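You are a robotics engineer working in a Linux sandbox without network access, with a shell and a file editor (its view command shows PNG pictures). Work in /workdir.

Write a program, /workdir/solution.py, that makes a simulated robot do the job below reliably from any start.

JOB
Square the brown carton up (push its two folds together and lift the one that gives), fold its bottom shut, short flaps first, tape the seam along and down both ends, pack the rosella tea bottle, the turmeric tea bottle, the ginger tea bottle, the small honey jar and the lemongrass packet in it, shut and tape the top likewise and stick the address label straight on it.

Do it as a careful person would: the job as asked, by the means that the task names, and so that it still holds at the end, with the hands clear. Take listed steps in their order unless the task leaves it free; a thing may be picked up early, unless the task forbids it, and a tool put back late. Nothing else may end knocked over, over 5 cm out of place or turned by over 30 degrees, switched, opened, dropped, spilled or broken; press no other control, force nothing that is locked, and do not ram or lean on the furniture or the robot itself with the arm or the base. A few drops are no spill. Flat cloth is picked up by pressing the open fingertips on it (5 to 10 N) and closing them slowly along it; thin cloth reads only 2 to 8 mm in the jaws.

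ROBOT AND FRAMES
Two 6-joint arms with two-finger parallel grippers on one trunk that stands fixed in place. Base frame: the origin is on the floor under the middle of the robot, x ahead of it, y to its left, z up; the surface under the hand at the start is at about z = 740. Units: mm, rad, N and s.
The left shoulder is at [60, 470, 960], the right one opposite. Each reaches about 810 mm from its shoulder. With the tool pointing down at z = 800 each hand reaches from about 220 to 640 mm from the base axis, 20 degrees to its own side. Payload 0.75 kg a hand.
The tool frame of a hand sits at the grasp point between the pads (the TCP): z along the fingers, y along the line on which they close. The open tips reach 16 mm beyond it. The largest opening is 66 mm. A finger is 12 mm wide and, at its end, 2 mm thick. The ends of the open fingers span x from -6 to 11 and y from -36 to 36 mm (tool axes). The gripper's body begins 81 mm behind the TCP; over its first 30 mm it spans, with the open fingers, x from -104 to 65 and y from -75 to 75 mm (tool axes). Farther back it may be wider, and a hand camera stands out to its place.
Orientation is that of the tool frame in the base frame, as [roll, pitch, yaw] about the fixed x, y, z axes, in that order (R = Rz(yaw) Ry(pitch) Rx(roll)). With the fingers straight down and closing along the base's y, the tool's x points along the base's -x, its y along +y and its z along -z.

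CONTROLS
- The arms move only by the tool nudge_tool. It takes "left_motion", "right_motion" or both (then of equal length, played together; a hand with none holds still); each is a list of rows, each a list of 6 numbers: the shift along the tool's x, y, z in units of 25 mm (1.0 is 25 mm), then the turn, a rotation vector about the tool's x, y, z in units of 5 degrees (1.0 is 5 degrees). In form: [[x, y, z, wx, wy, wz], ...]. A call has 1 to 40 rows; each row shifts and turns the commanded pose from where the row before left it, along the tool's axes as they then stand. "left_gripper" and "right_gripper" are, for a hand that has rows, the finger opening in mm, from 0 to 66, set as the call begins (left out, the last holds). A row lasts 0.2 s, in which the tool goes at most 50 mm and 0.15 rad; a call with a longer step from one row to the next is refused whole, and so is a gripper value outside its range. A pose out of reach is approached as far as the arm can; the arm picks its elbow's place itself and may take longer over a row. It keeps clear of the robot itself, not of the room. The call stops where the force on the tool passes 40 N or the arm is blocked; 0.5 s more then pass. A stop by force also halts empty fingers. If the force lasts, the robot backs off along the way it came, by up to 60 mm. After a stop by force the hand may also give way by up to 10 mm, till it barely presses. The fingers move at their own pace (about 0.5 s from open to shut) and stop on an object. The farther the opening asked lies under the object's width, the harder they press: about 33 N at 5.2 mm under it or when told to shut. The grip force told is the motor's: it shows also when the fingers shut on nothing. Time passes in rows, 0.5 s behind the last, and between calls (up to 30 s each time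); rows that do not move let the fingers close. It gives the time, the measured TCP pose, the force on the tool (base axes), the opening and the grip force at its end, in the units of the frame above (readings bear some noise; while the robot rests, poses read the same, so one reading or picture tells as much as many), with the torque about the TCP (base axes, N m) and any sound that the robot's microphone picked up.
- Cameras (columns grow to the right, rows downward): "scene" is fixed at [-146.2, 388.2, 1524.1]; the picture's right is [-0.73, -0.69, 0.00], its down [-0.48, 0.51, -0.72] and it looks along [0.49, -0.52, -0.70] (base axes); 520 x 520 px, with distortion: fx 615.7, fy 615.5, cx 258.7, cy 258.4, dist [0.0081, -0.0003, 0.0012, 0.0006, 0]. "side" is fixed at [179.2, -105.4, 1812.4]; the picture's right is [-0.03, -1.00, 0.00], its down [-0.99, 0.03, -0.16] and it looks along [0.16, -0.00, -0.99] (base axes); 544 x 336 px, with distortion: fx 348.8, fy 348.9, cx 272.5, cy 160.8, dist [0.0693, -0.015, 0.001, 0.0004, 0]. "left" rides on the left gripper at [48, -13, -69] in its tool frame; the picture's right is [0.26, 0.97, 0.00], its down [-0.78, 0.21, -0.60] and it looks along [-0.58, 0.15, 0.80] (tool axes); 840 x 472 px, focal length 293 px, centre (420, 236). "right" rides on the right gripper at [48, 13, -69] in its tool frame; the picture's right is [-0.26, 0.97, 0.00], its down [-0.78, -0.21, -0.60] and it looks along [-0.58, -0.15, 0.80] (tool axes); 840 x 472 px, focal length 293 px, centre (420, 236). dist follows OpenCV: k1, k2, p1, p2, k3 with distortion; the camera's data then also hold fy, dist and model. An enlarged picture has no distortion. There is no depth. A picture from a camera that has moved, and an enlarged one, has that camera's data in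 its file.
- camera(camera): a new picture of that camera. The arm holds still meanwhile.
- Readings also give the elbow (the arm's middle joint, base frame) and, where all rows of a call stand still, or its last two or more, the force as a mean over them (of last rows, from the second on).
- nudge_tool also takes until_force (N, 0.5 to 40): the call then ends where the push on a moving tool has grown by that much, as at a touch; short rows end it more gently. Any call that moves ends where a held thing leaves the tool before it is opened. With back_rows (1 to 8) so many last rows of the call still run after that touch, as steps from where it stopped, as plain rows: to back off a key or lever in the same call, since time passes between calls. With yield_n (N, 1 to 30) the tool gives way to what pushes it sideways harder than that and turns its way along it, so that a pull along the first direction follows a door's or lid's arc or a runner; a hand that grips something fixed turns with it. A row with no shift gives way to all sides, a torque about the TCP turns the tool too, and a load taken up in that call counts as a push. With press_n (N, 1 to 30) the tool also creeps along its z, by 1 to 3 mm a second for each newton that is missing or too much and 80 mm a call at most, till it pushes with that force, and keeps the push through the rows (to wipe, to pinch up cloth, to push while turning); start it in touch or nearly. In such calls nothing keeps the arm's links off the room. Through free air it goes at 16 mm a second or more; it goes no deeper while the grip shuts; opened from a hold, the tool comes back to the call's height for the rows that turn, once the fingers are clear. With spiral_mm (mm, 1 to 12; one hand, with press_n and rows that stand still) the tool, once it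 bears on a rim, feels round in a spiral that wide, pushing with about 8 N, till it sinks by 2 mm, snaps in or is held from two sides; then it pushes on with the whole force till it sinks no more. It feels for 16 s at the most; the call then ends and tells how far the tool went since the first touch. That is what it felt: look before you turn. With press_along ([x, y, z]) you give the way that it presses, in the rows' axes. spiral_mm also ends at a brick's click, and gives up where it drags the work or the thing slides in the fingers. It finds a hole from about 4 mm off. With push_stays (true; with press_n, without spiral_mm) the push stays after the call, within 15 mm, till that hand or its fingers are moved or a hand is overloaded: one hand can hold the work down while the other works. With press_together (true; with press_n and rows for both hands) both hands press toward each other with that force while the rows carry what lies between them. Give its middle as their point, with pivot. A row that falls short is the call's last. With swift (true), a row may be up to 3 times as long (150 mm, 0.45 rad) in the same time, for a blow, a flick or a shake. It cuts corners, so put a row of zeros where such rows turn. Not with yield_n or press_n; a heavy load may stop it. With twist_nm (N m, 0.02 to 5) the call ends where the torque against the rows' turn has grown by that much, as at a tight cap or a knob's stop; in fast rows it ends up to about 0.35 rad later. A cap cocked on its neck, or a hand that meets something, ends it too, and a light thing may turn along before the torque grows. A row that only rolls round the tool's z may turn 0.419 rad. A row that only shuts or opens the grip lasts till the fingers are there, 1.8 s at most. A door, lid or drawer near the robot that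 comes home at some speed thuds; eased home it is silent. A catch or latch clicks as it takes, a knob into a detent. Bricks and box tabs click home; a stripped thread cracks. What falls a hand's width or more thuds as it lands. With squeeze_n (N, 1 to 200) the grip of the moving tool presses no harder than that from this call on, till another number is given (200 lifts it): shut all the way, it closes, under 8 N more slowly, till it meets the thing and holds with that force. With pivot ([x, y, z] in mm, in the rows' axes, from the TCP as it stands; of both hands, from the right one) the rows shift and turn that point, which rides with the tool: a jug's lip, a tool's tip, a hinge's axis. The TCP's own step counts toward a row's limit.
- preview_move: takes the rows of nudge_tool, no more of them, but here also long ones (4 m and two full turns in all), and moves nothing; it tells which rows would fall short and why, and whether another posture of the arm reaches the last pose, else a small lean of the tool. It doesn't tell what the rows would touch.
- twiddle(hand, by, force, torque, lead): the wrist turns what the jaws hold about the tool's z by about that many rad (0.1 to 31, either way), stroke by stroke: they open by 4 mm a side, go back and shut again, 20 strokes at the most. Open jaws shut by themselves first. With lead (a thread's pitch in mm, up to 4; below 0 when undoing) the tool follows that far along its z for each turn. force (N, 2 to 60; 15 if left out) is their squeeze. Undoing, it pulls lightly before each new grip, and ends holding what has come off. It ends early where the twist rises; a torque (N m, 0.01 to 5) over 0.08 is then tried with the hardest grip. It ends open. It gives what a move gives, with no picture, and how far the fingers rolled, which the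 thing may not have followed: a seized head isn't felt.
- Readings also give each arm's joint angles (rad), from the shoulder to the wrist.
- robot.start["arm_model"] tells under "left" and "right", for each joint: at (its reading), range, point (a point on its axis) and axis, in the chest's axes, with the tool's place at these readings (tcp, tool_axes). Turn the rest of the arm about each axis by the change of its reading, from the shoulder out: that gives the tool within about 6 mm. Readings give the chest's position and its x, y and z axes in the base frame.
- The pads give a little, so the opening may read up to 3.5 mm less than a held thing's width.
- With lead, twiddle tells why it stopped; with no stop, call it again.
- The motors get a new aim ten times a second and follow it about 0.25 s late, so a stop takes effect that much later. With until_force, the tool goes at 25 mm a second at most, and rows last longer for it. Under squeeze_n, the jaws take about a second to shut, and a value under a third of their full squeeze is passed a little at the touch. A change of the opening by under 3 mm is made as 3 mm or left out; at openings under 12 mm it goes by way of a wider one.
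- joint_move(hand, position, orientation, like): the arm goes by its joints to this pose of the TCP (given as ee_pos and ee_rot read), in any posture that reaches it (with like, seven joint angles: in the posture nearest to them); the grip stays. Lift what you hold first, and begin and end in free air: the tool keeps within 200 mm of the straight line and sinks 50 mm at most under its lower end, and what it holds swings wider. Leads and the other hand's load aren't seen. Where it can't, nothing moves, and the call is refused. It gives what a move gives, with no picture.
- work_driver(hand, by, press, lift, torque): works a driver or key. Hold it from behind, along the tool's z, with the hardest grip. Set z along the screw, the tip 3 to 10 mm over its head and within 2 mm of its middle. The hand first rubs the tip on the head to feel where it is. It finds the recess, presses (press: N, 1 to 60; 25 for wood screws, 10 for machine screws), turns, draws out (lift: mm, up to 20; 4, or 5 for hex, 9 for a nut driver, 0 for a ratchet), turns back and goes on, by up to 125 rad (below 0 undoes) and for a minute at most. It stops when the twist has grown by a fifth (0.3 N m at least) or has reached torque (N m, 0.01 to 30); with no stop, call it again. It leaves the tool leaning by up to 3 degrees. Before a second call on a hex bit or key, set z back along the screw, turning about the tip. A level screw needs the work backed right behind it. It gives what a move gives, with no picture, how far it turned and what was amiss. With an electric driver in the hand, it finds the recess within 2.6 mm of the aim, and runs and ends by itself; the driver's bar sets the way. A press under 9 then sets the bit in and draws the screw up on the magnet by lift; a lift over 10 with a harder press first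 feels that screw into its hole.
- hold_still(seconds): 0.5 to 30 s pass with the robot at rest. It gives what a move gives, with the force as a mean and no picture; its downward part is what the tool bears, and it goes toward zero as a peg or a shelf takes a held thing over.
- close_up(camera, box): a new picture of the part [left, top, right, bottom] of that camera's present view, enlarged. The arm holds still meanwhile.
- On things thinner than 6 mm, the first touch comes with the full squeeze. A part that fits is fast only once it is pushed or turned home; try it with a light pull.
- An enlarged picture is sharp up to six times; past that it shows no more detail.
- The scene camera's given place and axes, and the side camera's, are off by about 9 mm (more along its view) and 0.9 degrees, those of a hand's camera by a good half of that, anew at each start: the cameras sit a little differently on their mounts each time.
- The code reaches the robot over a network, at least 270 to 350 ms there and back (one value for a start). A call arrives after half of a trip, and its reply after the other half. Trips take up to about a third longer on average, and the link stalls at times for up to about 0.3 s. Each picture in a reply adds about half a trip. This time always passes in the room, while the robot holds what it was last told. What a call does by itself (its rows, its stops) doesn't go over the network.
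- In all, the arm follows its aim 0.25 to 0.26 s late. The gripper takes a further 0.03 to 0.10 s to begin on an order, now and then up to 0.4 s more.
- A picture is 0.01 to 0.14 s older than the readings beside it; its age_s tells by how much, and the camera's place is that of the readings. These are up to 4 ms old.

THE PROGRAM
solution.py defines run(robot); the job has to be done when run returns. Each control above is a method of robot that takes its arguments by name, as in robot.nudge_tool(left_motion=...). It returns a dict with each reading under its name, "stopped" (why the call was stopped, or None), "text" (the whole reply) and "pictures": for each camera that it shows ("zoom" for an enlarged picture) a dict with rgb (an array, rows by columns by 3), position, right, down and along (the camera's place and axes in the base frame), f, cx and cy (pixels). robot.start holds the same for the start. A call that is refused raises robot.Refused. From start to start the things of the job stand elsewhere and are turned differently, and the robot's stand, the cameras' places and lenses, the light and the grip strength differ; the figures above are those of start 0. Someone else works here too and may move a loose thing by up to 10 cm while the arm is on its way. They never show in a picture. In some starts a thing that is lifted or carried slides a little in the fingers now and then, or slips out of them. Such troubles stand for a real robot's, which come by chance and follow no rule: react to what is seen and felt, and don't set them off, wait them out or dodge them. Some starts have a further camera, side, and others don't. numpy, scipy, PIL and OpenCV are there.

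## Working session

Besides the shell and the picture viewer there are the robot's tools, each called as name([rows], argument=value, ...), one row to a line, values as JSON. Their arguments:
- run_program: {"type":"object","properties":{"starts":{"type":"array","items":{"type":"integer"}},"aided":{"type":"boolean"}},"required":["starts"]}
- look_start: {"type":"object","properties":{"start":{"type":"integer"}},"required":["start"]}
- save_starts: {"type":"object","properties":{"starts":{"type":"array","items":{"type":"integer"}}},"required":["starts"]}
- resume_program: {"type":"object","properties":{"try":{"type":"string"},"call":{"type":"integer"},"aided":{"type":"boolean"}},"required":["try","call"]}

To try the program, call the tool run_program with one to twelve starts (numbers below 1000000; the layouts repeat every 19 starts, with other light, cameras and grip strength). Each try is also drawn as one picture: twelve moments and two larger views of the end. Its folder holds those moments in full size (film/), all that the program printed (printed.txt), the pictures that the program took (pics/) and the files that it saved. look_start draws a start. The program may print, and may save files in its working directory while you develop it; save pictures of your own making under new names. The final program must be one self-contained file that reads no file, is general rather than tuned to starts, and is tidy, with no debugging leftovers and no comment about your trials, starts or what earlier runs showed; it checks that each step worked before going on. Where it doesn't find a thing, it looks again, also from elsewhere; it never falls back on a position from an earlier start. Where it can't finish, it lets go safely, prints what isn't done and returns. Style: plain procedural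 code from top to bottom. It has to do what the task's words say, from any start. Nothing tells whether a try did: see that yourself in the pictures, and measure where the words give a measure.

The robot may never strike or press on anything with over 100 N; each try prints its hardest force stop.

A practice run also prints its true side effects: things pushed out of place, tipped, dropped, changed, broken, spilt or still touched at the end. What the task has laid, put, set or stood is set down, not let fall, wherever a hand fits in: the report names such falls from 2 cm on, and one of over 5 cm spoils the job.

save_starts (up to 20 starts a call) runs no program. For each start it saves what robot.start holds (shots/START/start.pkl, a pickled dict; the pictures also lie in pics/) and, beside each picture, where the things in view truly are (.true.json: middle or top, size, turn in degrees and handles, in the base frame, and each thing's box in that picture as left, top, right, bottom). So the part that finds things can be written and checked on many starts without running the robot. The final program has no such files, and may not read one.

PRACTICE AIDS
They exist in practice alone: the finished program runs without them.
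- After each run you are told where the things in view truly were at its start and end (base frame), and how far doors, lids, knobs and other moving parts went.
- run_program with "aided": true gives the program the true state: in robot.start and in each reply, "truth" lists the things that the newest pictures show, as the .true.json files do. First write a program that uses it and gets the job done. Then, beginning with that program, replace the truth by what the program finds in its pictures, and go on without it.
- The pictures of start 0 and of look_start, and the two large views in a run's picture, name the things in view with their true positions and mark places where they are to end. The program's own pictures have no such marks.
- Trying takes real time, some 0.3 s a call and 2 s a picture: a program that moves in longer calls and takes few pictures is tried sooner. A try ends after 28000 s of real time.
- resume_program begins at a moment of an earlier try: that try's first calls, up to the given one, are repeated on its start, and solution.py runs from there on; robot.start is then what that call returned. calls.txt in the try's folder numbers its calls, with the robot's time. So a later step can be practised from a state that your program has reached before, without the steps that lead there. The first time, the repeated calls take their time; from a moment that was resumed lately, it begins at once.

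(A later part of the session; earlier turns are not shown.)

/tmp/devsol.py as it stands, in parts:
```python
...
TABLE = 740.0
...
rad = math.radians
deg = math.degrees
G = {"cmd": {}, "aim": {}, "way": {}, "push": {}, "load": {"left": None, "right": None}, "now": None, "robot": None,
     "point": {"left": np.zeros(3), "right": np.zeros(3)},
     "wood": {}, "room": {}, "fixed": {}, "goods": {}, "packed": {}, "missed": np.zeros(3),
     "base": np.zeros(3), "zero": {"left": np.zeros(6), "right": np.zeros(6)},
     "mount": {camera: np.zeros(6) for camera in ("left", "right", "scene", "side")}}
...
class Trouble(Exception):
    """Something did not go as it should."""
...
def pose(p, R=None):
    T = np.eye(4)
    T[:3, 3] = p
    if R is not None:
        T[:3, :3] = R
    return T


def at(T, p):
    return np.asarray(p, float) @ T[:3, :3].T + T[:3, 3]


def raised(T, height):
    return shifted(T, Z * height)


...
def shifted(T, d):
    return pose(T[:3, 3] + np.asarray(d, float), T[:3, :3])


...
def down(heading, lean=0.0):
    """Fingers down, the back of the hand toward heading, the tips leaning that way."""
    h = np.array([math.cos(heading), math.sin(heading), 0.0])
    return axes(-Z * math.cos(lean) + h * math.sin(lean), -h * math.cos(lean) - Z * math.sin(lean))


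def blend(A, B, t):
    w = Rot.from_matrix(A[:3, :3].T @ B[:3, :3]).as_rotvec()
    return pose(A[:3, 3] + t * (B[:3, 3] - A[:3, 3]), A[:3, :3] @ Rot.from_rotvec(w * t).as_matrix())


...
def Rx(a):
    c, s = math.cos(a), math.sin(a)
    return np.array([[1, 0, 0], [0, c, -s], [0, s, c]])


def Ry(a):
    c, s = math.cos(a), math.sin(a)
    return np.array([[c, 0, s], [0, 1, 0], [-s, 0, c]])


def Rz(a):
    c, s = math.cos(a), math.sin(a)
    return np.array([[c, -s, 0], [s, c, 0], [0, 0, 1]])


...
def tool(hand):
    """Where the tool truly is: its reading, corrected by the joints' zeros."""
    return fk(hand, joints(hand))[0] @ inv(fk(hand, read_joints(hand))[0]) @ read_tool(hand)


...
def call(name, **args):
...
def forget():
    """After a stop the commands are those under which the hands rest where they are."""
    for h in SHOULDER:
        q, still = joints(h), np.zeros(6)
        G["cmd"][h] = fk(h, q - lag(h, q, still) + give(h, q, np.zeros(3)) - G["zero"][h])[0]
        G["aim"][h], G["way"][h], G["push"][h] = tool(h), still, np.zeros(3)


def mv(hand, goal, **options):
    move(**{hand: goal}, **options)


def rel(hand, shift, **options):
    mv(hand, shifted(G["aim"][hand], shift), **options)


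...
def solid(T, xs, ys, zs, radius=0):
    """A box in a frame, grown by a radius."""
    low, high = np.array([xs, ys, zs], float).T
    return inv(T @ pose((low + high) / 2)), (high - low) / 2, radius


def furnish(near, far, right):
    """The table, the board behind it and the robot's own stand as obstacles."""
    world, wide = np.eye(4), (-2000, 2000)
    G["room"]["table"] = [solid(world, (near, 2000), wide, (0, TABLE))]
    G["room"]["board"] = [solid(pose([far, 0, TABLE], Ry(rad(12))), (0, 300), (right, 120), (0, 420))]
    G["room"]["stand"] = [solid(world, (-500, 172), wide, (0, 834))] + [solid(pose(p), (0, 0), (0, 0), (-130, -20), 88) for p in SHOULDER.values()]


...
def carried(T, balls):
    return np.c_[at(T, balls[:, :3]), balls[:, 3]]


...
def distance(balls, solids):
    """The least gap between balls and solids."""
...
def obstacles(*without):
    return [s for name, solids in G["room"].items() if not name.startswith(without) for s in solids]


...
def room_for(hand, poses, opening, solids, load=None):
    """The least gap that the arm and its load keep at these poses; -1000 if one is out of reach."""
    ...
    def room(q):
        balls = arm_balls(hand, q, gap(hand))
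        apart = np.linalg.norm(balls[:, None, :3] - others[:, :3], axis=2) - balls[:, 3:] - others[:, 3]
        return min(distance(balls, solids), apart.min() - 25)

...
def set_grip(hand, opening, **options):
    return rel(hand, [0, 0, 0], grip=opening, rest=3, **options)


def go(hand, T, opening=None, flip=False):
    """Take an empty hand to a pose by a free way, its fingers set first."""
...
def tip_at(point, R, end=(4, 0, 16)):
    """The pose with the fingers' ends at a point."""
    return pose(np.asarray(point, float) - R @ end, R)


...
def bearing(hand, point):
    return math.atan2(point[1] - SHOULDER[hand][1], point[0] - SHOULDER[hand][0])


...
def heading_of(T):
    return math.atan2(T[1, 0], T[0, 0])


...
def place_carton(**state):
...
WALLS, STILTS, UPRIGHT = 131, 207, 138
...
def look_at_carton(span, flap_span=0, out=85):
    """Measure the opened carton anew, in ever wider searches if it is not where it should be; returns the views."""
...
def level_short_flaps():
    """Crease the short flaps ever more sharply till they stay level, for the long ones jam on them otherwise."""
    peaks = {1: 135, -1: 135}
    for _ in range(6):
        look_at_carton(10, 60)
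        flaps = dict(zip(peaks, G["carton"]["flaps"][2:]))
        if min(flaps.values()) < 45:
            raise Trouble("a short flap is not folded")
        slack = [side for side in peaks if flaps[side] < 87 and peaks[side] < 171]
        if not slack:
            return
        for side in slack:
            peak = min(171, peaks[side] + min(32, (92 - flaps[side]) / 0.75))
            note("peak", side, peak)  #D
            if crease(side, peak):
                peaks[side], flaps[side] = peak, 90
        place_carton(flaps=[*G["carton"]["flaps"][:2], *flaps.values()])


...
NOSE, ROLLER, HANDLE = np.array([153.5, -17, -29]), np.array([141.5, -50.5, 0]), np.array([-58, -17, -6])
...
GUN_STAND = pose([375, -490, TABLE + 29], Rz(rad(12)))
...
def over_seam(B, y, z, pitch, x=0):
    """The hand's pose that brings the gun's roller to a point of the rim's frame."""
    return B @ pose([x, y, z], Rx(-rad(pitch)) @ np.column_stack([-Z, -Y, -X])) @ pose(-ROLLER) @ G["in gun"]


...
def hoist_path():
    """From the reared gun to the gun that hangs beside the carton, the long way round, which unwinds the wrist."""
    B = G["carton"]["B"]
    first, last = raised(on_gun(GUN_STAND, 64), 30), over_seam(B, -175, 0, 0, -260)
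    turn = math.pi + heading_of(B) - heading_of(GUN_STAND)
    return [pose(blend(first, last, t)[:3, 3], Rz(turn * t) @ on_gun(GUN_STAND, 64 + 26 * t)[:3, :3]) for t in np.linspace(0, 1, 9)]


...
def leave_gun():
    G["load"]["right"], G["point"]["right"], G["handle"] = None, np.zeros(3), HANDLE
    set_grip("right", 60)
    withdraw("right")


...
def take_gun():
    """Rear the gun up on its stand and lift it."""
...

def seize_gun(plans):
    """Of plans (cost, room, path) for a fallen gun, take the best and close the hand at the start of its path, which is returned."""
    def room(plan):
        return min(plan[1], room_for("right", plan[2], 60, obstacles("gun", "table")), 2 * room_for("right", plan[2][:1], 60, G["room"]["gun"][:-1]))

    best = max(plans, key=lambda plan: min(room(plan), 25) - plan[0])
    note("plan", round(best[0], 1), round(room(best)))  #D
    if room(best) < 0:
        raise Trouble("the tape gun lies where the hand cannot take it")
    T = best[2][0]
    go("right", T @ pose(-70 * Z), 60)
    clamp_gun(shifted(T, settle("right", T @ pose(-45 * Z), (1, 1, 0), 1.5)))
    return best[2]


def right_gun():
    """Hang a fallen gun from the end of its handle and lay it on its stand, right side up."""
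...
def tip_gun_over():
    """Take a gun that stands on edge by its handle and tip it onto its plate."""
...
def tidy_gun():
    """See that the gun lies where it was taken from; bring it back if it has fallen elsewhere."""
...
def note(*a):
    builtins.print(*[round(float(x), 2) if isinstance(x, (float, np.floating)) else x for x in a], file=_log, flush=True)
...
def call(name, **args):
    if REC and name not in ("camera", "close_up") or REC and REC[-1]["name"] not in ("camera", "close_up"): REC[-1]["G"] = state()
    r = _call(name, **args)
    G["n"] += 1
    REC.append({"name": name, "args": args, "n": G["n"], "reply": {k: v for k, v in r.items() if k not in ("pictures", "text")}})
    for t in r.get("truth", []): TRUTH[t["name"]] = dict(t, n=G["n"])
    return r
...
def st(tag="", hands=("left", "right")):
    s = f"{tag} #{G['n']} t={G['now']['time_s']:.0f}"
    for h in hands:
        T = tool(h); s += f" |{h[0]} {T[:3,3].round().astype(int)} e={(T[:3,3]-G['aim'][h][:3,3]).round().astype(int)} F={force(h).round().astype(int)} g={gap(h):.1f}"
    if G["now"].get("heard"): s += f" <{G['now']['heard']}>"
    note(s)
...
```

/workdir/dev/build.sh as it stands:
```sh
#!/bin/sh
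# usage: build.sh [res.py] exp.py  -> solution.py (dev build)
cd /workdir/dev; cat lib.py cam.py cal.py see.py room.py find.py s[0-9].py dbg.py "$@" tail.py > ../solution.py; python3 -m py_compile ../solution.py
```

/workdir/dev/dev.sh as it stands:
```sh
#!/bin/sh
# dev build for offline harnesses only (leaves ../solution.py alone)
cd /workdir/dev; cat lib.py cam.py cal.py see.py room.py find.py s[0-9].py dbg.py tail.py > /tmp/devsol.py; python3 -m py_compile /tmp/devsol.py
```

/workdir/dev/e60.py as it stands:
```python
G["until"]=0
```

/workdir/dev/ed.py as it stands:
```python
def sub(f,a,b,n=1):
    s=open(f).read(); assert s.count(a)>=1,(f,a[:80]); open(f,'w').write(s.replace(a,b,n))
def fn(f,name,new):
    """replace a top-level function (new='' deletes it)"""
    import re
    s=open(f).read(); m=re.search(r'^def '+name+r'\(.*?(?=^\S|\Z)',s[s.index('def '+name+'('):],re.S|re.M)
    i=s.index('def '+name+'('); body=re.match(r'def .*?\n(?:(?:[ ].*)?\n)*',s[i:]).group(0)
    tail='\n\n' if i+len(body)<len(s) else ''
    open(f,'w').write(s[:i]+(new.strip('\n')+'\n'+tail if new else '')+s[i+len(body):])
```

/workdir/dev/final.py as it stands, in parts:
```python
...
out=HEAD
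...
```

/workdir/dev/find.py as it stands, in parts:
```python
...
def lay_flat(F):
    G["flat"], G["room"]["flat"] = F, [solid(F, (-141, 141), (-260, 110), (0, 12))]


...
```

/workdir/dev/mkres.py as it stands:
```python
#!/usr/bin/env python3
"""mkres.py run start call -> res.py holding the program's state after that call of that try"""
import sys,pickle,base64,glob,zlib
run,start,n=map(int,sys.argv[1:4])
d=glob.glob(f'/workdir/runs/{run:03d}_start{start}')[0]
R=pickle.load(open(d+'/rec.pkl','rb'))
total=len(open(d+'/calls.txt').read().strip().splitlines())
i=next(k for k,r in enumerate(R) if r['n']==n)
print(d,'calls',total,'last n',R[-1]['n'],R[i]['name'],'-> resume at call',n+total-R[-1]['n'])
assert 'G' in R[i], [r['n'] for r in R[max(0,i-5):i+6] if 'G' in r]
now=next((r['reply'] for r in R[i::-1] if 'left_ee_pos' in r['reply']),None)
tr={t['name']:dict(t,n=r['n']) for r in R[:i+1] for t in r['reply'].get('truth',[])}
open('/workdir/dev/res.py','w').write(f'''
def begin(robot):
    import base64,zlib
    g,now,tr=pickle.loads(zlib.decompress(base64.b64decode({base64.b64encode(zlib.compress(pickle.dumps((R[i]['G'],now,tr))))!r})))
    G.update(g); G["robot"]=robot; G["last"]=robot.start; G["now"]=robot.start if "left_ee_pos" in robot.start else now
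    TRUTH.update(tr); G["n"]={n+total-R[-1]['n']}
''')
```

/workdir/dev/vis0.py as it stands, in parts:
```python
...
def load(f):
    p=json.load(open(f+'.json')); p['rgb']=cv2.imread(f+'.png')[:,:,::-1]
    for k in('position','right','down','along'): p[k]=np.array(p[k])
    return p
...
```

View /tmp/a.png

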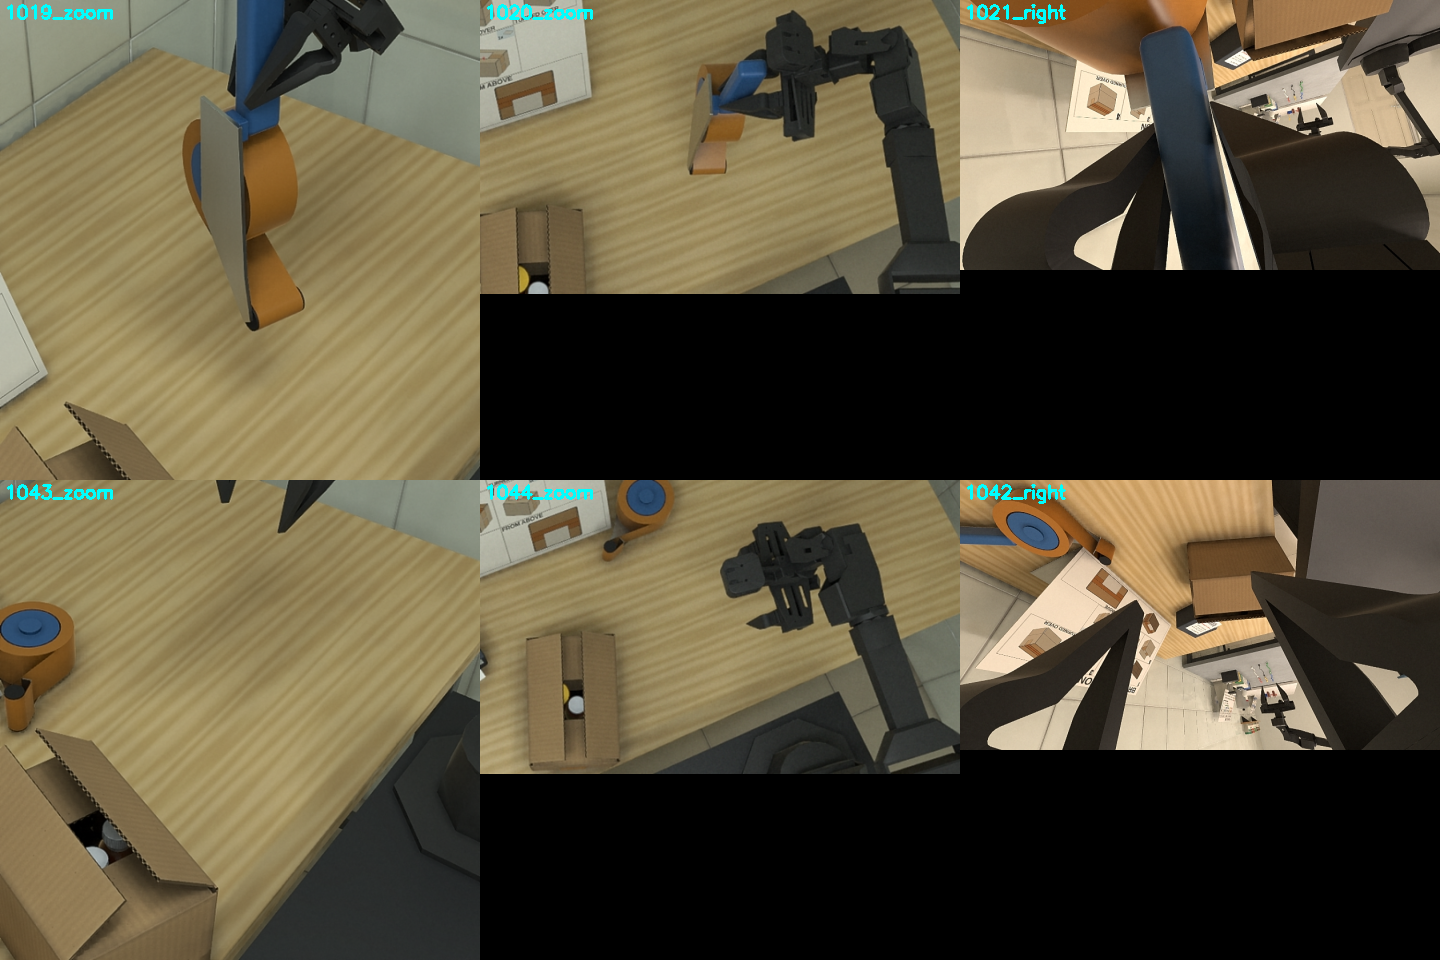

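```bash
cd /workdir/dev; grep -n "^GUN" -A3 find.py | head -12; sed -n '/^def drag_path/,/^def fit_to_open/p' s2.py; grep -n "^def " s2.py s3.py; sed -n '/^def press_at/,/^$/p;/^def drag(/,/^$/p;/^def drag_flat/,/^$/p' s2.py; sed -n '/^def spy_gun/,/^def /p' dbg.py; for d in ../runs/093_* ../runs/103_* ../runs/109_*; do n=$(grep -c "left the tool" $d/printed.txt); [ $n -gt 0 ] && echo $d $(grep -o "row [0-9]* ([a-z]*" $d/printed.txt); done
```

```text
13:GUN = [drum((36, 8.5), 54, (-23, 24.5)), drum((36, 8.5), 36, (26, 26.5)), drum((141.5, -50.5), 12, (-26, 26)), block((-153, -24), (-28, -6), (-14, 14))]
14:GUN_PLATE = np.array([(x, y, -29.0) for x, y in ((-40, -32), (-40, 22), (66, 22), (143, -47), (137, -55))])
15-LABEL = block((-57, 57), (-38, 38), (0,))
16-PLATFORM = np.array([[50, -800, 833], [170, -800, 833], [50, 500, 833], [170, 500, 833]])
17-WHOLE = ((150, 800), (-780, 480))
def drag_path(F, goal):
    """Frames through which the flat carton slides to the goal in two legs; it only turns while it slides crosswise."""
    solids, best = fixtures(), (-1000, None)
    need = 450 * abs(wrapped(heading_of(goal) - heading_of(F)))
    for shift in grid((-90, 91), (-90, 91), 0, 22.5).reshape(-1, 3):
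        via = shifted(blend(F, goal, 0.5), shift)
        across = np.abs([(via - F)[:3, 3] @ F[:3, 0], (goal - via)[:3, 3] @ goal[:3, 0]]) + 1
        via[:3, :3] = blend(F, goal, across[0] / across.sum())[:3, :3]
        path = [blend(a, b, t) for a, b in ((F, via), (via, goal)) for t in (0.25, 0.5, 0.75, 1)]
        room = min(distance(np.vstack([flat_balls(C) for C in path[1:]]), solids), at(via, [0, -75, 0])[0] - G["table"]["near"] - 70)
        best = max(best, (min(room, 15) - max(0, need - across.sum()) / 15 - np.linalg.norm(shift) / 50, path), key=lambda b: b[0])
    return best[1]


def busy_balls(plan):
    """Balls that cover the room which opening the carton, standing it up and working on it take."""
    F0, F1, turn = plan
    F, B = G["flat"], raised(G["work"], UPRIGHT)
    path = [] if fit_to_open(F, plan) else drag_path(F, F0)
    left = list(opened_poses(F0 if path else F, F1, turn)[0]) + [pivot_pose(raised(G["work"], 92), back) for back in (0, 35)]
    balls = [flat_balls(C) for C in path] + [arm_balls("left", ik("left", T), 0) for T in left]
    balls += [tube_balls(C, 0) for C in standing_path(lying_frame(shifted(F1, [0, 15, 0]), 0))] + [overbent_balls(shifted(F1, [0, 15, 0]))]
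    return np.vstack(balls + [[(*at(B, [120, y, -70]), 45) for y in range(-100, 101, 40)]])


def fit_to_open(F, plan):
s2.py:13:def folds(opening, tilt):
s2.py:19:def fold_hands(F, points, leans, turn):
s2.py:24:def lying_frame(F, shear):
s2.py:29:def tube_balls(B, shear):
s2.py:34:def flat_balls(F):
s2.py:39:def fixtures():
s2.py:43:def overbent_balls(F):
s2.py:47:def opened_poses(F0, F1, turn):
s2.py:54:def pinch_pose(B, tilt=0, back=0):
s2.py:60:def tipped(B, degrees):
s2.py:66:def standing_path(B):
s2.py:85:def squaring_plan():
s2.py:107:def flat_room(F0, F1, turn):
s2.py:112:def drag_path(F, goal):
s2.py:126:def busy_balls(plan):
s2.py:137:def fit_to_open(F, plan):
s2.py:142:def look_for_flat():
s2.py:148:def drag(leg):
s2.py:170:def touch(hand, T):
s2.py:183:def fingertips(F):
s2.py:187:def press_folds(turn):
s2.py:209:def open_tube(F1, turn):
s2.py:241:def views_from_above(ends, out):
s2.py:253:def look_at_carton(span, flap_span=0, out=85):
s2.py:275:def square_up():
s2.py:298:def lift_tube():
s2.py:321:def stand_up():
s2.py:337:def pivot_pose(C, back=0):
s3.py:6:def edge_on(out, lean, camera):
s3.py:11:def on_flap(B, out, fold, reach, R, clear, end=(2, 0, 15), along=0):
s3.py:19:def work_flaps(fingers, folds_, push=0, clear=2):
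s3.py:30:def centre_carton():
s3.py:48:def fold_short_flaps():
s3.py:77:def crease(side, peak):
s3.py:111:def level_short_flaps():
s3.py:130:def fold_long_flaps():
s3.py:161:def fold_flaps():
s3.py:187:def spread_flaps(peak):
def drag(leg):
    """Slide the flat carton through these frames under the right hand's open fingertips, set where it trails round as it should."""
    F = G["flat"]
    across, turn = (leg[-1] - F)[:3, 3] @ leg[1][:3, 0], wrapped(heading_of(leg[-1]) - heading_of(F))
    offs = sorted((-140, -100, -55, 0, 50, 95, 145), key=lambda off: abs(turn + across * off / (off ** 2 + 60000)) + abs(off) / 5000)
    points = [[0, off - 75, min(9, 11 + off / 21)] for off in offs]
    holds_ = [tip_at(p, F[:3, :3].T @ down(bearing("right", at(leg[1], p)))) for p in points]
    D = max(holds_, key=lambda D: min(8, room_for("right", [C @ D for C in [F] + leg], 66, obstacles("table", "flat"))))
    note("drag", show_frame(F), show_frame(leg[-1]), round(across), D[1, 3].round())  #D
    go("right", raised(F @ D, 50), 66)
    mv("right", raised(F @ D, 13), step=12)
    mv("right", F @ D, step=3)
    D = raised(D, (tool("right") - F @ D)[2, 3])
    mv("right", F @ D, push=-10 * Z, rest=3)
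    way = ((leg[-1] - F) @ D)[:3, 3]
    mv("right", [C @ D for C in leg], push=4.5 * way / max(10, np.linalg.norm(way)) - 10 * Z, step=6, turn=0.03)
    st("dragged", ["right"])  #D
    rel("right", [0, 0, 0], rest=2)
    rel("right", [0, 0, 60], step=10)
    lay_flat(leg[-1])

def spy_gun(tag):
    st(tag, ["right"]); t = truth("blue tape gun", 1)
    if t: note("     gun", t["centre"], t["yaw"], t["tilt"])
../runs/093_start101 row 6 (right
../runs/093_start106 row 7 (right row 6 (right
../runs/093_start107 row 1 (left row 4 (left
../runs/093_start109 row 6 (right
../runs/093_start110 row 10 (left
../runs/103_start113 row 6 (left row 4 (left
../runs/103_start115 row 5 (right
../runs/103_start118 row 5 (left row 6 (right
../runs/103_start121 row 4 (left row 6 (right row 7 (right
../runs/109_start125 row 4 (right row 5 (right
../runs/109_start128 row 5 (right
../runs/109_start131 row 6 (right
```

```bash
cd /workdir/dev; python3 - <<'E'
import sys; sys.path.insert(0,'/workdir/dev')
from ed import *
sub('s2.py','''    go("right", raised(F @ D, 50), 66)
    mv("right", raised(F @ D, 13), step=12)
    mv("right", F @ D, step=3)
    D = raised(D, (tool("right") - F @ D)[2, 3])
    mv("right", F @ D, push=-10 * Z, rest=3)
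    way = ((leg[-1] - F) @ D)[:3, 3]
    mv("right", [C @ D for C in leg], push=4.5 * way / max(10, np.linalg.norm(way)) - 10 * Z, step=6, turn=0.03)
    st("dragged", ["right"])  #D
    rel("right", [0, 0, 0], rest=2)
    rel("right", [0, 0, 60], step=10)
    lay_flat(leg[-1])
''','''    press_and_slide([C @ D for C in [F] + leg], 66)
    lay_flat(leg[-1])
''')
sub('s2.py','''def drag(leg):
''','''def press_and_slide(path, opening):
    """Press the right hand's fingertips on a thing at the start of a path and slide it along that."""
    go("right", raised(path[0], 50), opening)
    mv("right", raised(path[0], 13), step=12)
    mv("right", path[0], step=3)
    path, way = [raised(P, (tool("right") - path[0])[2, 3]) for P in path], (path[-1] - path[0])[:3, 3]
    mv("right", path[0], push=-10 * Z, rest=3)
    mv("right", path[1:], push=4.5 * way / max(10, np.linalg.norm(way)) - 10 * Z, step=6, turn=0.03)
    st("dragged", ["right"])  #D
    rel("right", [0, 0, 0], rest=2)
    rel("right", [0, 0, 60], step=10)


def drag(leg):
''')
E
sed -n '/^def square_up/,/^def lift_tube/p' s2.py; sed -n '/^def find_table/,/^def find_flat/p' find.py; sed -n '/^def place_carton/,/^$/p' find.py; cat top.py
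```

```text
def square_up():
    plan = squaring_plan()
    for _ in range(12):
        make_room(busy_balls(plan))
        try:
            if not fit_to_open(G["flat"], plan):
                path = drag_path(G["flat"], plan[0])
                drag(path[:4])
                drag(path[4:])
                look_for_flat()
                continue
            open_tube(*plan[1:])
        except Trouble as why:
            report(why)
            withdraw(*SHOULDER)
            look_for_flat()
            continue
        rest("right", "left")
        look_at_carton(25)
        return
    raise Trouble("the carton does not open")


def lift_tube():
def find_table(views):
    """The table's near and left edges and the foot of the board behind it."""
    points = grid(*WHOLE, TABLE, 5)
    wood = cv2.medianBlur((chart(views, "wood", points) > 0.4).astype(np.uint8), 7) > 0
    xs, ys = points[:, 0, 0], points[0, :, 1]
    near = np.median(xs[wood[:, (ys > -450) & (ys < 300)].argmax(0)])
    left = np.median(ys[::-1][wood[(xs > near) & (xs < 650), ::-1].argmax(1)])
    behind = ~wood[xs > 520][:, (ys > -330) & (ys < -110)]
    behind[-1] = True
    far = np.percentile(xs[xs > 520][behind.argmax(0)], 30)
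    right = np.where(wood & (ys < -200), ys, ys[0])[(xs >= far) & (xs < far + 70)].max(1).min()
    G["table"] = {"near": near, "left": left, "far": far}
    note("board", far, right)  #D
    furnish(near, far, min(right - 10, -380))


def on_table(points, margin=0):
    x, y, edge = points[..., 0], points[..., 1], G["table"]
    return (x > edge["near"] + margin) & (y < edge["left"] - margin) & ((x < edge["far"] - margin) | (y > 120))


def find_flat(views):
def place_carton(**state):
    carton = G.setdefault("carton", {})
    carton.update(state)
    G["room"]["carton"] = []
    for a, b, c, _ in panels_of(**carton):
        frame = pose(a, axes(np.cross(b - a, c - a), b - a))
        G["room"]["carton"].append(solid(frame, (0, np.linalg.norm(b - a)), (0, np.linalg.norm(c - a)), (0, 0), 2))
    G["room"]["inside"] = [solid(carton["B"], (-78, 78), (-113, 113), (-carton["depth"], -60))]

def top(extra=()):
    im=np.full((420,560,3),235,np.uint8); px=lambda p:np.c_[(450-p[:,1])*0.7,(760-p[:,0])*0.7].astype(np.int32)
    for n,ss in G['room'].items():
        if n in('table','inside'): continue
        for F,h,r in ss:
            c=at(inv(F),np.array(list(itertools.product(*[(-x,x) for x in h])))); hull=cv2.convexHull(px(c))
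            col=(200,60,60) if n.split()[0] in GOODS else (90,90,90)
            cv2.polylines(im,[hull],True,col,max(1,int(1.4*r)))
            if n in G['goods']: cv2.putText(im,n[0]+n[-1],tuple(map(int,hull.mean(0)[0]-[8,-4])),0,0.4,(0,0,0))
    for b in extra: cv2.circle(im,tuple(map(int,px(b[None])[0])),int(b[3]*0.7),(0,0,255))
    return im
```

```bash
cd /workdir/dev; python3 - <<'E'
import sys; sys.path.insert(0,'/workdir/dev')
from ed import *
sub('s4.py','''def seize_gun(plans):
''','''def drag_gun():
    """Press the fingertips on a fallen gun's roll and drag it into the open, by the way that leaves it the most room."""
    K, solids = G["gun"], obstacles("gun", "table")
    balls = carried(K, np.array([(36, 8.5, 0, 54), (141, -45, 0, 18), (-80, -17, 0, 14), (-140, -17, 0, 14)]))
    top, way = balls[0, :3] + Z * (27 if abs(K[2, 2]) > 0.5 else 54), ((GUN_STAND - K)[:3, 3] + [25, -30, 0]) * [1, 1, 0]
    shifts = max((np.vstack([np.linspace(0, via, 4), np.linspace(via, way, 4)[1:]]) for via in (way / 2, way * X, way * Y)),
                 key=lambda shifts: min(10, distance(np.vstack([balls + [*d, 0] for d in shifts[1:]]), solids)))
    paths = [[tip_at(top + d, down(bearing("right", top) + rad(turn), rad(lean))) for d in shifts]
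             for lean in (0, 20, 35, 50) for turn in (0, 45, -45, 90, -90)]
    rooms = [min(15, room_for("right", [raised(path[0], 50)] + path, 36, solids)) for path in paths]
    note("drag gun", way.round(), int(np.argmax(rooms)), round(max(rooms)))  #D
    if max(rooms) < 0:
        raise Trouble("the tape gun lies where the hand cannot get at it")
    G["gun"] = shifted(K, way)
    press_and_slide(paths[np.argmax(rooms)], 36)


def seize_gun(plans):
''')
sub('s4.py','''        raise Trouble("the tape gun lies where the hand cannot take it")
''','''        drag_gun()
        raise Trouble("the tape gun had to be dragged into reach")
''')
sub('s4.py','''    for _ in range(6):
        leave_gun()''','''    for _ in range(8):
        leave_gun()''')
E
./dev.sh
cat > mcg.py <<'E'
#!/usr/bin/env python3
"""planning Monte Carlo for a fallen gun"""
import os,sys,collections,numpy as np
os.makedirs('/tmp/mcg',exist_ok=True); os.chdir('/tmp/mcg')
M={}; exec(compile(open('/tmp/devsol.py').read(),'s','exec'),M); globals().update({k:v for k,v in M.items() if k not in('os','sys')})
class Done(Exception): pass
def stop(*a,**k): raise Done()
M['go']=stop; M['note']=lambda *a:0; M['press_and_slide']=lambda *a:0
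def setgun(K):
    G["gun"]=K
    G["room"]["gun"] = [solid(K, (36, 36), (8.5, 8.5), (-29, 0), 40), solid(K, (-6, 78), (-34, 51), (-29, 29)), solid(K, (-18, 90), (-8, 25), (-29, 29)),
                        solid(K, (20, 52), (-46, 63), (-29, 29)), solid(K, (60, 154), (-63, -15), (-29, 29)), solid(K, (-153, 0), (-29, -5), (-29, 16))]
rng=np.random.default_rng(int(sys.argv[1])); C=collections.Counter(); n=0; bad=[]
while n<int(sys.argv[2]):
    near=rng.choice([185,185,185,230,260,280]); far=max(600,near+rng.uniform(410,450)); right=rng.choice([-390,-425,-490,-490,-540,-570,-660])
    G["room"].clear(); G['table']={'near':near,'left':420,'far':far}; furnish(near,far,right)
    G["work"]=pose([max(355,near+105),-160,TABLE],Rz(rad(68))); h=rng.choice([UPRIGHT,STILTS]); G["handle"]=HANDLE
    place_carton(B=raised(G["work"],h),shear=0,flaps=[55,55,90,90],depth=h)
    B=G["carton"]["B"]; pts=[at(GUN_STAND,NOSE),at(B,[-260,-175,0]),at(B,[-110,-152,0]),at(B,[0,-146,0])]
    i=rng.choice([0,0,1,2]); p=pts[i]+(pts[i+1]-pts[i])*rng.uniform()+rng.normal(0,30,3)
    a=rng.choice([0,0,1,1,2,3]); height,pitch,over=((29,0,0),(27,-3.3,180),(49.5,-18.7,-90),(45.5,-6.7,90))[a]
    R=Rz(rng.uniform(0,6.283))@Ry(rad(pitch))@Rx(rad(over)); K=pose([*(p-R@[120,-30,0])[:2],TABLE+height],R)
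    balls=carried(K,np.array([(36,8.5,0,54),(141,-45,0,18),(-80,-17,0,14),(-140,-17,0,14)]))
    if distance(balls,obstacles("table"))<-5 or K[0,3]<near+10: continue
    n+=1; out=''
    for _ in range(2):
        setgun(K)
        try: right_gun() if abs(K[2,2])>0.5 else tip_gun_over()
        except Done: out+='ok'; break
        except Trouble as why:
            if 'dragged' in str(why): out+='drag '; K0=K; K=G["gun"]
            else: out+='none'; break
    C[out]+=1
    if not out.endswith('ok'): bad.append((out,a,K[:2,3].round().tolist(),round(deg(heading_of(K))),near,round(far),right,h))
print(C, [p.round() for p in pts])
for b in bad[:14]: print(*b)
E
chmod +x mcg.py; time ./mcg.py 0 150 | head -30
```

```text
Counter({'ok': 97, 'drag ok': 53}) [array([ 529., -475.,  740.]), array([ 420., -467.,  947.]), array([ 455., -319.,  947.]), array([ 490., -215.,  947.])]
real	0m45.424s
user	0m45.339s
sys	0m0.033s
```

```bash
cd /workdir/dev; ./build.sh e60.py
```

```text
(no output)
```

resume_program(try="109_start131", call=1, aided=true)

```text
start 131: the program ran to its end; ended at 200 s after 82 calls; force stops 0; side effects: none; picture: runs/110_start131/film.png
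truly, at the start (base frame, mm): brown carton middle [336.0, -263.0, 742.0], turned -84.0 degrees; rosella tea bottle middle [276.0, -86.0, 795.0], turned -95.0 degrees; brown carton inside top [276.0, -270.0, 818.0], turned -84.0 degrees; turmeric tea bottle middle [338.0, -82.0, 795.0], turned -69.0 degrees; ginger tea bottle middle [443.0, 211.0, 795.0], turned 154.0 degrees; small honey jar middle [336.0, 137.0, 772.0], turned 136.0 degrees; lemongrass packet middle [389.0, 43.0, 770.0], turned -93.0 degrees; address label middle [509.0, 12.0, 815.0], turned -78.0 degrees; brown carton left wall middle [332.0, -228.0, 748.0], turned to 2.0 degrees (shut 90.0, open 0.0); label feeder middle [534.0, 17.0, 777.0], turned -78.0 degrees; brown carton left top flap middle [431.0, -217.0, 748.0], turned to 0.0 degrees (shut 90.0, open 0.0); brown carton left bottom flap middle [232.0, -239.0, 748.0], turned to 0.0 degrees (shut 90.0, open 0.0); brown carton front top flap middle [439.0, -252.0, 742.0], turned to 0.0 degrees (shut 90.0, open 0.0); brown carton front bottom flap middle [232.0, -275.0, 742.0], turned to 0.0 degrees (shut 90.0, open 0.0); brown carton back wall middle [352.0, -412.0, 751.0], turned to 178.0 degrees (shut 90.0, open 0.0); brown carton back top flap middle [455.0, -401.0, 751.0], turned to 0.0 degrees (shut 90.0, open 0.0)
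truly, at the end (base frame, mm): brown carton middle [336.0, -263.0, 742.0], turned -84.0 degrees; rosella tea bottle middle [276.0, -86.0, 795.0], turned -95.0 degrees; brown carton inside top [276.0, -270.0, 818.0], turned -84.0 degrees; turmeric tea bottle middle [338.0, -82.0, 795.0], turned -69.0 degrees; ginger tea bottle middle [443.0, 211.0, 795.0], turned 154.0 degrees; small honey jar middle [336.0, 137.0, 772.0], turned 136.0 degrees; lemongrass packet middle [389.0, 43.0, 770.0], turned -93.0 degrees; address label middle [509.0, 12.0, 815.0], turned -78.0 degrees; brown carton back wall middle [352.0, -412.0, 751.0], turned to 178.0 degrees (shut 90.0, open 0.0); brown carton back top flap middle [455.0, -401.0, 751.0], turned to 0.0 degrees (shut 90.0, open 0.0); brown carton back bottom flap middle [249.0, -424.0, 751.0], turned to 0.0 degrees (shut 90.0, open 0.0); blue tape gun middle [468.0, -600.0, 769.0], turned 31.0 degrees; brown carton left wall middle [332.0, -228.0, 748.0], turned to 2.0 degrees (shut 90.0, open 0.0); brown carton front top flap middle [439.0, -252.0, 742.0], turned to 0.0 degrees (shut 90.0, open 0.0); brown carton front bottom flap middle [232.0, -275.0, 742.0], turned to 0.0 degrees (shut 90.0, open 0.0); brown carton left top flap middle [431.0, -217.0, 748.0], turned to 0.0 degrees (shut 90.0, open 0.0)
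truly, parts that move: brown carton left wall turns from 90 (shut) to 0 (open) degrees: 2 at the start, 2 to 2 on the way, 2 at the end; brown carton left top flap turns from 90 (shut) to 0 (open) degrees: 0 at the start, 0 to 0 on the way, 0 at the end; brown carton left bottom flap turns from 90 (shut) to 0 (open) degrees: 0 at the start, 0 to 0 on the way, 0 at the end; brown carton front top flap turns from 90 (shut) to 0 (open) degrees: 0 at the start, 0 to 0 on the way, 0 at the end; brown carton front bottom flap turns from 90 (shut) to 0 (open) degrees: 0 at the start, 0 to 0 on the way, 0 at the end; brown carton back wall turns from 90 (shut) to 0 (open) degrees: 178 at the start, 178 to 178 on the way, 178 at the end; brown carton back top flap turns from 90 (shut) to 0 (open) degrees: 0 at the start, 0 to 0 on the way, 0 at the end; brown carton back bottom flap turns from 90 (shut) to 0 (open) degrees: 0 at the start, 0 to 0 on the way, 0 at the end
The carton is packed, taped and labelled.
```

```bash
cd /workdir/dev; python3 - <<'E'
import pickle
R=pickle.load(open('/workdir/runs/110_start131/rec.pkl','rb')); print([(r['n'],r['name'],'G' in r) for r in R[-5:]])
E
cat tail.py | head -30; cat ../runs/110_start131/log.txt | cut -c1-200 | head -20
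```

```text
[(78, 'joint_move', True), (79, 'close_up', False), (80, 'close_up', False), (81, 'camera', False), (82, 'camera', True)]


_run = run
def run(robot):
    for t in robot.start.get("truth", []): TRUTH[t["name"]] = dict(t, n=G["n"])
    try:
        _run(robot)
    except Exception:
        import traceback
        note("CRASH", [l.strip()[:150] for l in traceback.format_exc().splitlines() if not set(l) <= set(" ~^") and 'File' not in l][3:], G.get("why"))
    note("END", G["n"], round(G["now"]["time_s"]), "MB", resource.getrusage(0).ru_maxrss // 1024)
    if REC: REC[-1]["G"] = state()
    pickle.dump(REC, open("rec.pkl", "wb")); pickle.dump(KEPT, open("kept.pkl", "wb"))
== 0 finding the things 0 2
calibrated 17981 0.75 {'left': array([-0.4, -0.2,  0.3,  1.4, -1.3,  0. ]), 'right': array([ 0.7,  0.1, -0.1, -2.4, -0.7,  4.2])}
board 640.0 -425.0
overturned [0.33, 0.25, 0.26, 0.21, 0.33, 0.23] [ 483.  -635.5  785.5]
gun 0.63 0.6 [ 470.2 -600.3  769. ] 31 (array([ 468., -600.,  769.]), 31.0, 0)
label 0.85 0.73 (511,10,12)
flat [np.float32(0.86), np.float32(0.86), np.float32(0.18)] (337,-265,6)
   GOODS OFF rosella [276. -86. 795.] tilt 0 off 3 small [336. 137. 772.] tilt 0 off 3
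frame 0.0 [ 1.9 -1.6] resid 0.75 {'near': 220, 'left': 400, 'far': 640} gun (array([-0.1, -1.3]), -0.1)
   flat off [-1.2 -0.6] 0.2
END 82 195 MB 471
```

```bash
cd /workdir/dev; ./mkres.py 110 131 82; cp res.py res131.py; cat > e64.py <<'E'
_begin = begin
def begin(robot):
    _begin(robot); call("hold_still", seconds=0.5); forget()
    G["step"], G["until"] = 8, 9
    del G["room"]["flat"]
    for n in list(G["goods"]): G["packed"][n] = G["goods"].pop(n); del G["room"][n]
    place_carton(B=raised(G["work"], UPRIGHT), shear=2, flaps=[52, 52, 90, 90], depth=UPRIGHT)
    G["gun home"], G["gun taken"], G["gun"], G["handle"] = G["gun"], True, GUN_STAND, HANDLE
    first()
def first():
    tidy_gun(); place_carton(flaps=[70, 70, 90, 90]); look_at_carton(15, 30, out=160)
E
./build.sh res131.py e64.py
```

```text
/workdir/runs/110_start131 calls 83 last n 82 camera -> resume at call 83
```

resume_program(try="109_start131", call=978, aided=true)

```text
start 131: the program ran to its end; ended at 2361 s after 215 calls; force stops 0; side effects: none; picture: runs/111_start131/film.png
truly, at the start (base frame, mm): brown carton middle [336.0, -263.0, 742.0], turned -84.0 degrees; rosella tea bottle middle [276.0, -86.0, 795.0], turned -95.0 degrees; brown carton inside top [276.0, -270.0, 818.0], turned -84.0 degrees; turmeric tea bottle middle [338.0, -82.0, 795.0], turned -69.0 degrees; ginger tea bottle middle [443.0, 211.0, 795.0], turned 154.0 degrees; small honey jar middle [336.0, 137.0, 772.0], turned 136.0 degrees; lemongrass packet middle [389.0, 43.0, 770.0], turned -93.0 degrees; address label middle [509.0, 12.0, 815.0], turned -78.0 degrees; brown carton left wall middle [332.0, -228.0, 748.0], turned to 2.0 degrees (shut 90.0, open 0.0); label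 feeder middle [534.0, 17.0, 777.0], turned -78.0 degrees; brown carton left top flap middle [431.0, -217.0, 748.0], turned to 0.0 degrees (shut 90.0, open 0.0); brown carton left bottom flap middle [232.0, -239.0, 748.0], turned to 0.0 degrees (shut 90.0, open 0.0); brown carton front top flap middle [439.0, -252.0, 742.0], turned to 0.0 degrees (shut 90.0, open 0.0); brown carton front bottom flap middle [232.0, -275.0, 742.0], turned to 0.0 degrees (shut 90.0, open 0.0); brown carton back wall middle [352.0, -412.0, 751.0], turned to 178.0 degrees (shut 90.0, open 0.0); brown carton back top flap middle [455.0, -401.0, 751.0], turned to 0.0 degrees (shut 90.0, open 0.0)
truly, at the end (base frame, mm): brown carton middle [323.0, -231.0, 807.0], turned 158.0 degrees; rosella tea bottle middle [341.0, -164.0, 799.0], turned -19.0 degrees; brown carton inside top [352.0, -160.0, 748.0], turned 158.0 degrees; turmeric tea bottle middle [359.0, -105.0, 799.0], turned -12.0 degrees; ginger tea bottle middle [344.0, -209.0, 799.0], turned -12.0 degrees; small honey jar middle [382.0, -143.0, 778.0], turned 24.0 degrees; lemongrass packet middle [308.0, -118.0, 777.0], turned 68.0 degrees; address label middle [338.0, -192.0, 875.0], turned -111.0 degrees; brown carton front top flap middle [338.0, -195.0, 873.0], turned to 90.4 degrees (shut 90.0, open 0.0); brown carton left top flap middle [419.0, -188.0, 864.0], turned to 97.3 degrees (shut 90.0, open 0.0); blue tape gun middle [459.0, -598.0, 769.0], turned 32.0 degrees; brown carton left wall middle [454.0, -201.0, 807.0], turned to 88.7 degrees (shut 90.0, open 0.0); brown carton back top flap middle [364.0, -123.0, 873.0], turned to 90.4 degrees (shut 90.0, open 0.0); brown carton right top flap middle [283.0, -130.0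, 868.0], turned to 91.5 degrees (shut 90.0, open 0.0); brown carton front bottom flap middle [338.0, -195.0, 742.0], turned to 90.0 degrees (shut 90.0, open 0.0); brown carton left bottom flap middle [419.0, -188.0, 745.0], turned to 89.7 degrees (shut 90.0, open 0.0)
truly, parts that move: brown carton left wall turns from 90 (shut) to 0 (open) degrees: 2 at the start, 2 to 135 on the way, 88.7 at the end; brown carton left top flap turns from 90 (shut) to 0 (open) degrees: 0 at the start, 0 to 166.4 on the way, 97.3 at the end; brown carton left bottom flap turns from 90 (shut) to 0 (open) degrees: 0 at the start, 0 to 163.4 on the way, 89.7 at the end; brown carton front top flap turns from 90 (shut) to 0 (open) degrees: 0 at the start, -72.3 to 90.6 on the way, 90.4 at the end; brown carton front bottom flap turns from 90 (shut) to 0 (open) degrees: 0 at the start, -2 to 90.4 on the way, 90 at the end; brown carton back wall turns from 90 (shut) to 0 (open) degrees: 178 at the start, 45 to 178 on the way, 91.3 at the end; brown carton back top flap turns from 90 (shut) to 0 (open) degrees: 0 at the start, -75.8 to 90.5 on the way, 90.4 at the end; brown carton back bottom flap turns from 90 (shut) to 0 (open) degrees: 0 at the start, -10 to 90.5 on the way, 90 at the end
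The carton is packed, taped and labelled.
```

```bash
cd /workdir/dev; head -40 ../runs/111_start131/log.txt | cut -c1-200
```

```text
gun 0.72 0.71 [ 697.4 -465.9  769. ] 150 (array([ 699.1, -465.5,  769. ]), 150.0, 0)
plan 2.7 -2000
drag gun [-297.  -54.    0.] 16 3
dragged #100 t=1924 |r [ 352 -507  808] e=[-6  9 -3] F=[-2  8 16] g=35.4
TROUBLE the tape gun had to be dragged into reach
gun 0.86 0.69 [ 439.2 -505.1  769. ] 148 (array([ 440.1, -505.6,  769. ]), 148.0, 0)
plan 2.6 46
gun gripped #114 t=1948 |r [ 540 -549  761] e=[-1 -1 -1] F=[-3  1  3] g=21.6
across #116 t=1963 |r [ 472 -488 1058] e=[-2 -2  1] F=[ 8 -2 -2] g=21.9
     gun [ 510.1 -461.6  946. ] 10.0 78
laid #118 t=1974 |r [ 270 -528  773] e=[-1  1  1] F=[-3  1  2] g=21.9
     gun [ 374.1 -489.6  774. ] 11.0 4
gun 0.84 0.73 [ 372.9 -492.9  769. ] 10 (array([ 373.1, -493.6,  769. ]), 10.0, 0)
handle 0.94 [-4.3 -1.3]
gun gripped #132 t=1999 |r [ 319 -521  762] e=[ 1 -1 -1] F=[3 0 5] g=21.6
gun 0.67 0.63 [ 467.4 -595.9  769. ] 32 (array([ 468.1, -597.6,  769. ]), 32.0, 0)
carton 0.47 #150 (355,-163,68) shear 2 flaps [ 52  55  92 104] | off [ 55.3 143.2   5.5] yaw -0.4 th 89 [51.8, 51.7, 97.3, 88.1]
== 8 taping the top 150 2031
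handle 0.96 [-3.8 -2.4]
gun gripped #157 t=2048 |r [ 427 -643  763] e=[ 0 -2  0] F=[ 2 -1  5] g=21.6
gauge [-3.   5.4  1.3  0.2] 0.53
     gun off: centre [0.6 0.7 0.6] roller [-0.2 -1.3  1.8]
hold #171 t=2084 |l [ 318 -147  892] e=[-1 -1 -1] F=[-1  0 24] g=65.4
    C=[ 326 -233  807] 158/90 bb=90 bt=90 fb=90 ft=90 lt=97 lw=89
gauge [ 0.   1.5 -0.2 -0.2] 0.53
     gun off: centre [ 0.9  0.2 -0.1] roller [-0.5 -3.5  1.4]
roll #176 [-124  -51  -24] [0 0] fk [  -1 -125  -52]  true [   2 -126  -53] g 21.6
roll #177 [-124  -51  -24] [8 0] fk [   4 -113  -49] rip true [   3 -125  -57] g 22.5
roll #178 [-124  -29  -24] [8 0] fk [   4 -109  -26] rip true [   4 -125  -37] g 22.5
roll #179 [-124   -7  -24] [8 0] fk [   5 -109   -4] rip true [   5 -127  -16] g 22.5
roll #180 [-118   34    0] [0 0] fk [  -1 -117   36]  true [   3 -122   33] g 21.6
gauge [0.7 2.3 1.  1.2] 0.54
     gun off: centre [0.6 1.1 1. ] roller [-0.  -0.6  2.6]
roll #184 [-101   13    0] [0 0] fk [  -2 -102   14]  true [   0 -102   14] g 21.6
roll #185 [-101   14    0] [ 1 -8] fk [ -3 -99  13]  true [  0 -99  13] g 21.6
roll #186 [-101   13    0] [ 1 -8] fk [ -4 -96   7]  true [ -2 -97   7] g 21.6
roll #187 [-80   7   0] [ 1 -8] fk [ -1 -77   7] rip true [  2 -77   7] g 21.6
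roll #188 [-48   7   0] [ 1 -8] fk [ -2 -47   7] rip true [  1 -46   7] g 21.6
hold #193 t=2127 |l [ 386 -108  893] e=[ 2  2 -1] F=[-6  9 20] g=0.0
    C=[ 326 -233  807] 158/90 bb=90 bt=90 ft=91 lb=90 lt=97 lw=89
```

```bash
cd /workdir/dev; cat > e65.py <<'E'
def first():
    tidy_gun(); place_carton(flaps=[70, 70, 90, 90]); look_at_carton(15, 30, out=160)
    B = G["carton"]["B"]
    for i, where in enumerate(DROPS):
        note("-----", i, where)
        take_gun()
        a, b, c = hoist_path()[-1], over_seam(B, -152, -30, -5, -110), over_seam(B, -146, -51, -19)
        if where < 0: mv("right", hoist_path()[:where - 1:-1], step=18)
        elif where <= 1: mv("right", blend(a, b, where), step=18)
        else: mv("right", [b, blend(b, c, where - 1)], step=18)
        G["load"]["right"] = None; set_grip("right", 40); call("hold_still", seconds=1.5)
        tidy_gun()
    G["step"] = 99
DROPS = (0.7, -3, 0.1, -6, 1.0, 1.5, -8, 2.0)
E
./build.sh res131.py e64.py e65.py
```

```text
(no output)
```

resume_program(try="109_start131", call=978, aided=true)

```text
start 131: the program ran to its end; ended at 3470 s after 654 calls; force stops 0; side effects: none; picture: runs/112_start131/film.png
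truly, at the start (base frame, mm): brown carton middle [336.0, -263.0, 742.0], turned -84.0 degrees; rosella tea bottle middle [276.0, -86.0, 795.0], turned -95.0 degrees; brown carton inside top [276.0, -270.0, 818.0], turned -84.0 degrees; turmeric tea bottle middle [338.0, -82.0, 795.0], turned -69.0 degrees; ginger tea bottle middle [443.0, 211.0, 795.0], turned 154.0 degrees; small honey jar middle [336.0, 137.0, 772.0], turned 136.0 degrees; lemongrass packet middle [389.0, 43.0, 770.0], turned -93.0 degrees; address label middle [509.0, 12.0, 815.0], turned -78.0 degrees; brown carton left wall middle [332.0, -228.0, 748.0], turned to 2.0 degrees (shut 90.0, open 0.0); label feeder middle [534.0, 17.0, 777.0], turned -78.0 degrees; brown carton left top flap middle [431.0, -217.0, 748.0], turned to 0.0 degrees (shut 90.0, open 0.0); brown carton left bottom flap middle [232.0, -239.0, 748.0], turned to 0.0 degrees (shut 90.0, open 0.0); brown carton front top flap middle [439.0, -252.0, 742.0], turned to 0.0 degrees (shut 90.0, open 0.0); brown carton front bottom flap middle [232.0, -275.0, 742.0], turned to 0.0 degrees (shut 90.0, open 0.0); brown carton back wall middle [352.0, -412.0, 751.0], turned to 178.0 degrees (shut 90.0, open 0.0); brown carton back top flap middle [455.0, -401.0, 751.0], turned to 0.0 degrees (shut 90.0, open 0.0)
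truly, at the end (base frame, mm): brown carton middle [303.0, -219.0, 807.0], turned 152.0 degrees; rosella tea bottle middle [331.0, -158.0, 799.0], turned -23.0 degrees; ginger tea bottle middle [330.0, -203.0, 799.0], turned -15.0 degrees; small honey jar middle [372.0, -140.0, 778.0], turned 20.0 degrees; lemongrass packet middle [301.0, -110.0, 777.0], turned 65.0 degrees; address label middle [509.0, 12.0, 815.0], turned -78.0 degrees; brown carton front top flap middle [317.0, -193.0, 897.0], turned to 51.7 degrees (shut 90.0, open 0.0); brown carton left top flap middle [402.0, -186.0, 864.0], turned to 97.1 degrees (shut 90.0, open 0.0); blue tape gun middle [463.0, -595.0, 769.0], turned 31.0 degrees; brown carton left wall middle [436.0, -203.0, 807.0], turned to 88.7 degrees (shut 90.0, open 0.0); brown carton back top flap middle [358.0, -109.0, 897.0], turned to 51.4 degrees (shut 90.0, open 0.0); brown carton right top flap middle [272.0, -116.0, 870.0], turned to 88.0 degrees (shut 90.0, open 0.0); brown carton left bottom flap middle [402.0, -186.0, 745.0], turned to 89.7 degrees (shut 90.0, open 0.0); brown carton front bottom flap middle [321.0, -186.0, 742.0], turned to 90.0 degrees (shut 90.0, open 0.0); brown carton back wall middle [372.0, -82.0, 807.0], turned to 91.3 degrees (shut 90.0, open 0.0)
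truly, parts that move: brown carton left wall turns from 90 (shut) to 0 (open) degrees: 2 at the start, 2 to 88.7 on the way, 88.7 at the end; brown carton left top flap turns from 90 (shut) to 0 (open) degrees: 0 at the start, 0 to 97.3 on the way, 97.1 at the end; brown carton left bottom flap turns from 90 (shut) to 0 (open) degrees: 0 at the start, 0 to 89.7 on the way, 89.7 at the end; brown carton front top flap turns from 90 (shut) to 0 (open) degrees: 0 at the start, 0 to 51.8 on the way, 51.7 at the end; brown carton front bottom flap turns from 90 (shut) to 0 (open) degrees: 0 at the start, 0 to 90 on the way, 90 at the end; brown carton back wall turns from 90 (shut) to 0 (open) degrees: 178 at the start, 91.3 to 178 on the way, 91.3 at the end; brown carton back top flap turns from 90 (shut) to 0 (open) degrees: 0 at the start, 0 to 51.7 on the way, 51.4 at the end; brown carton right top flap turns from 90 (shut) to 0 (open) degrees: 88.1 at the start, 88 to 88.1 on the way, 88 at the end
The carton is packed, taped and labelled.
```

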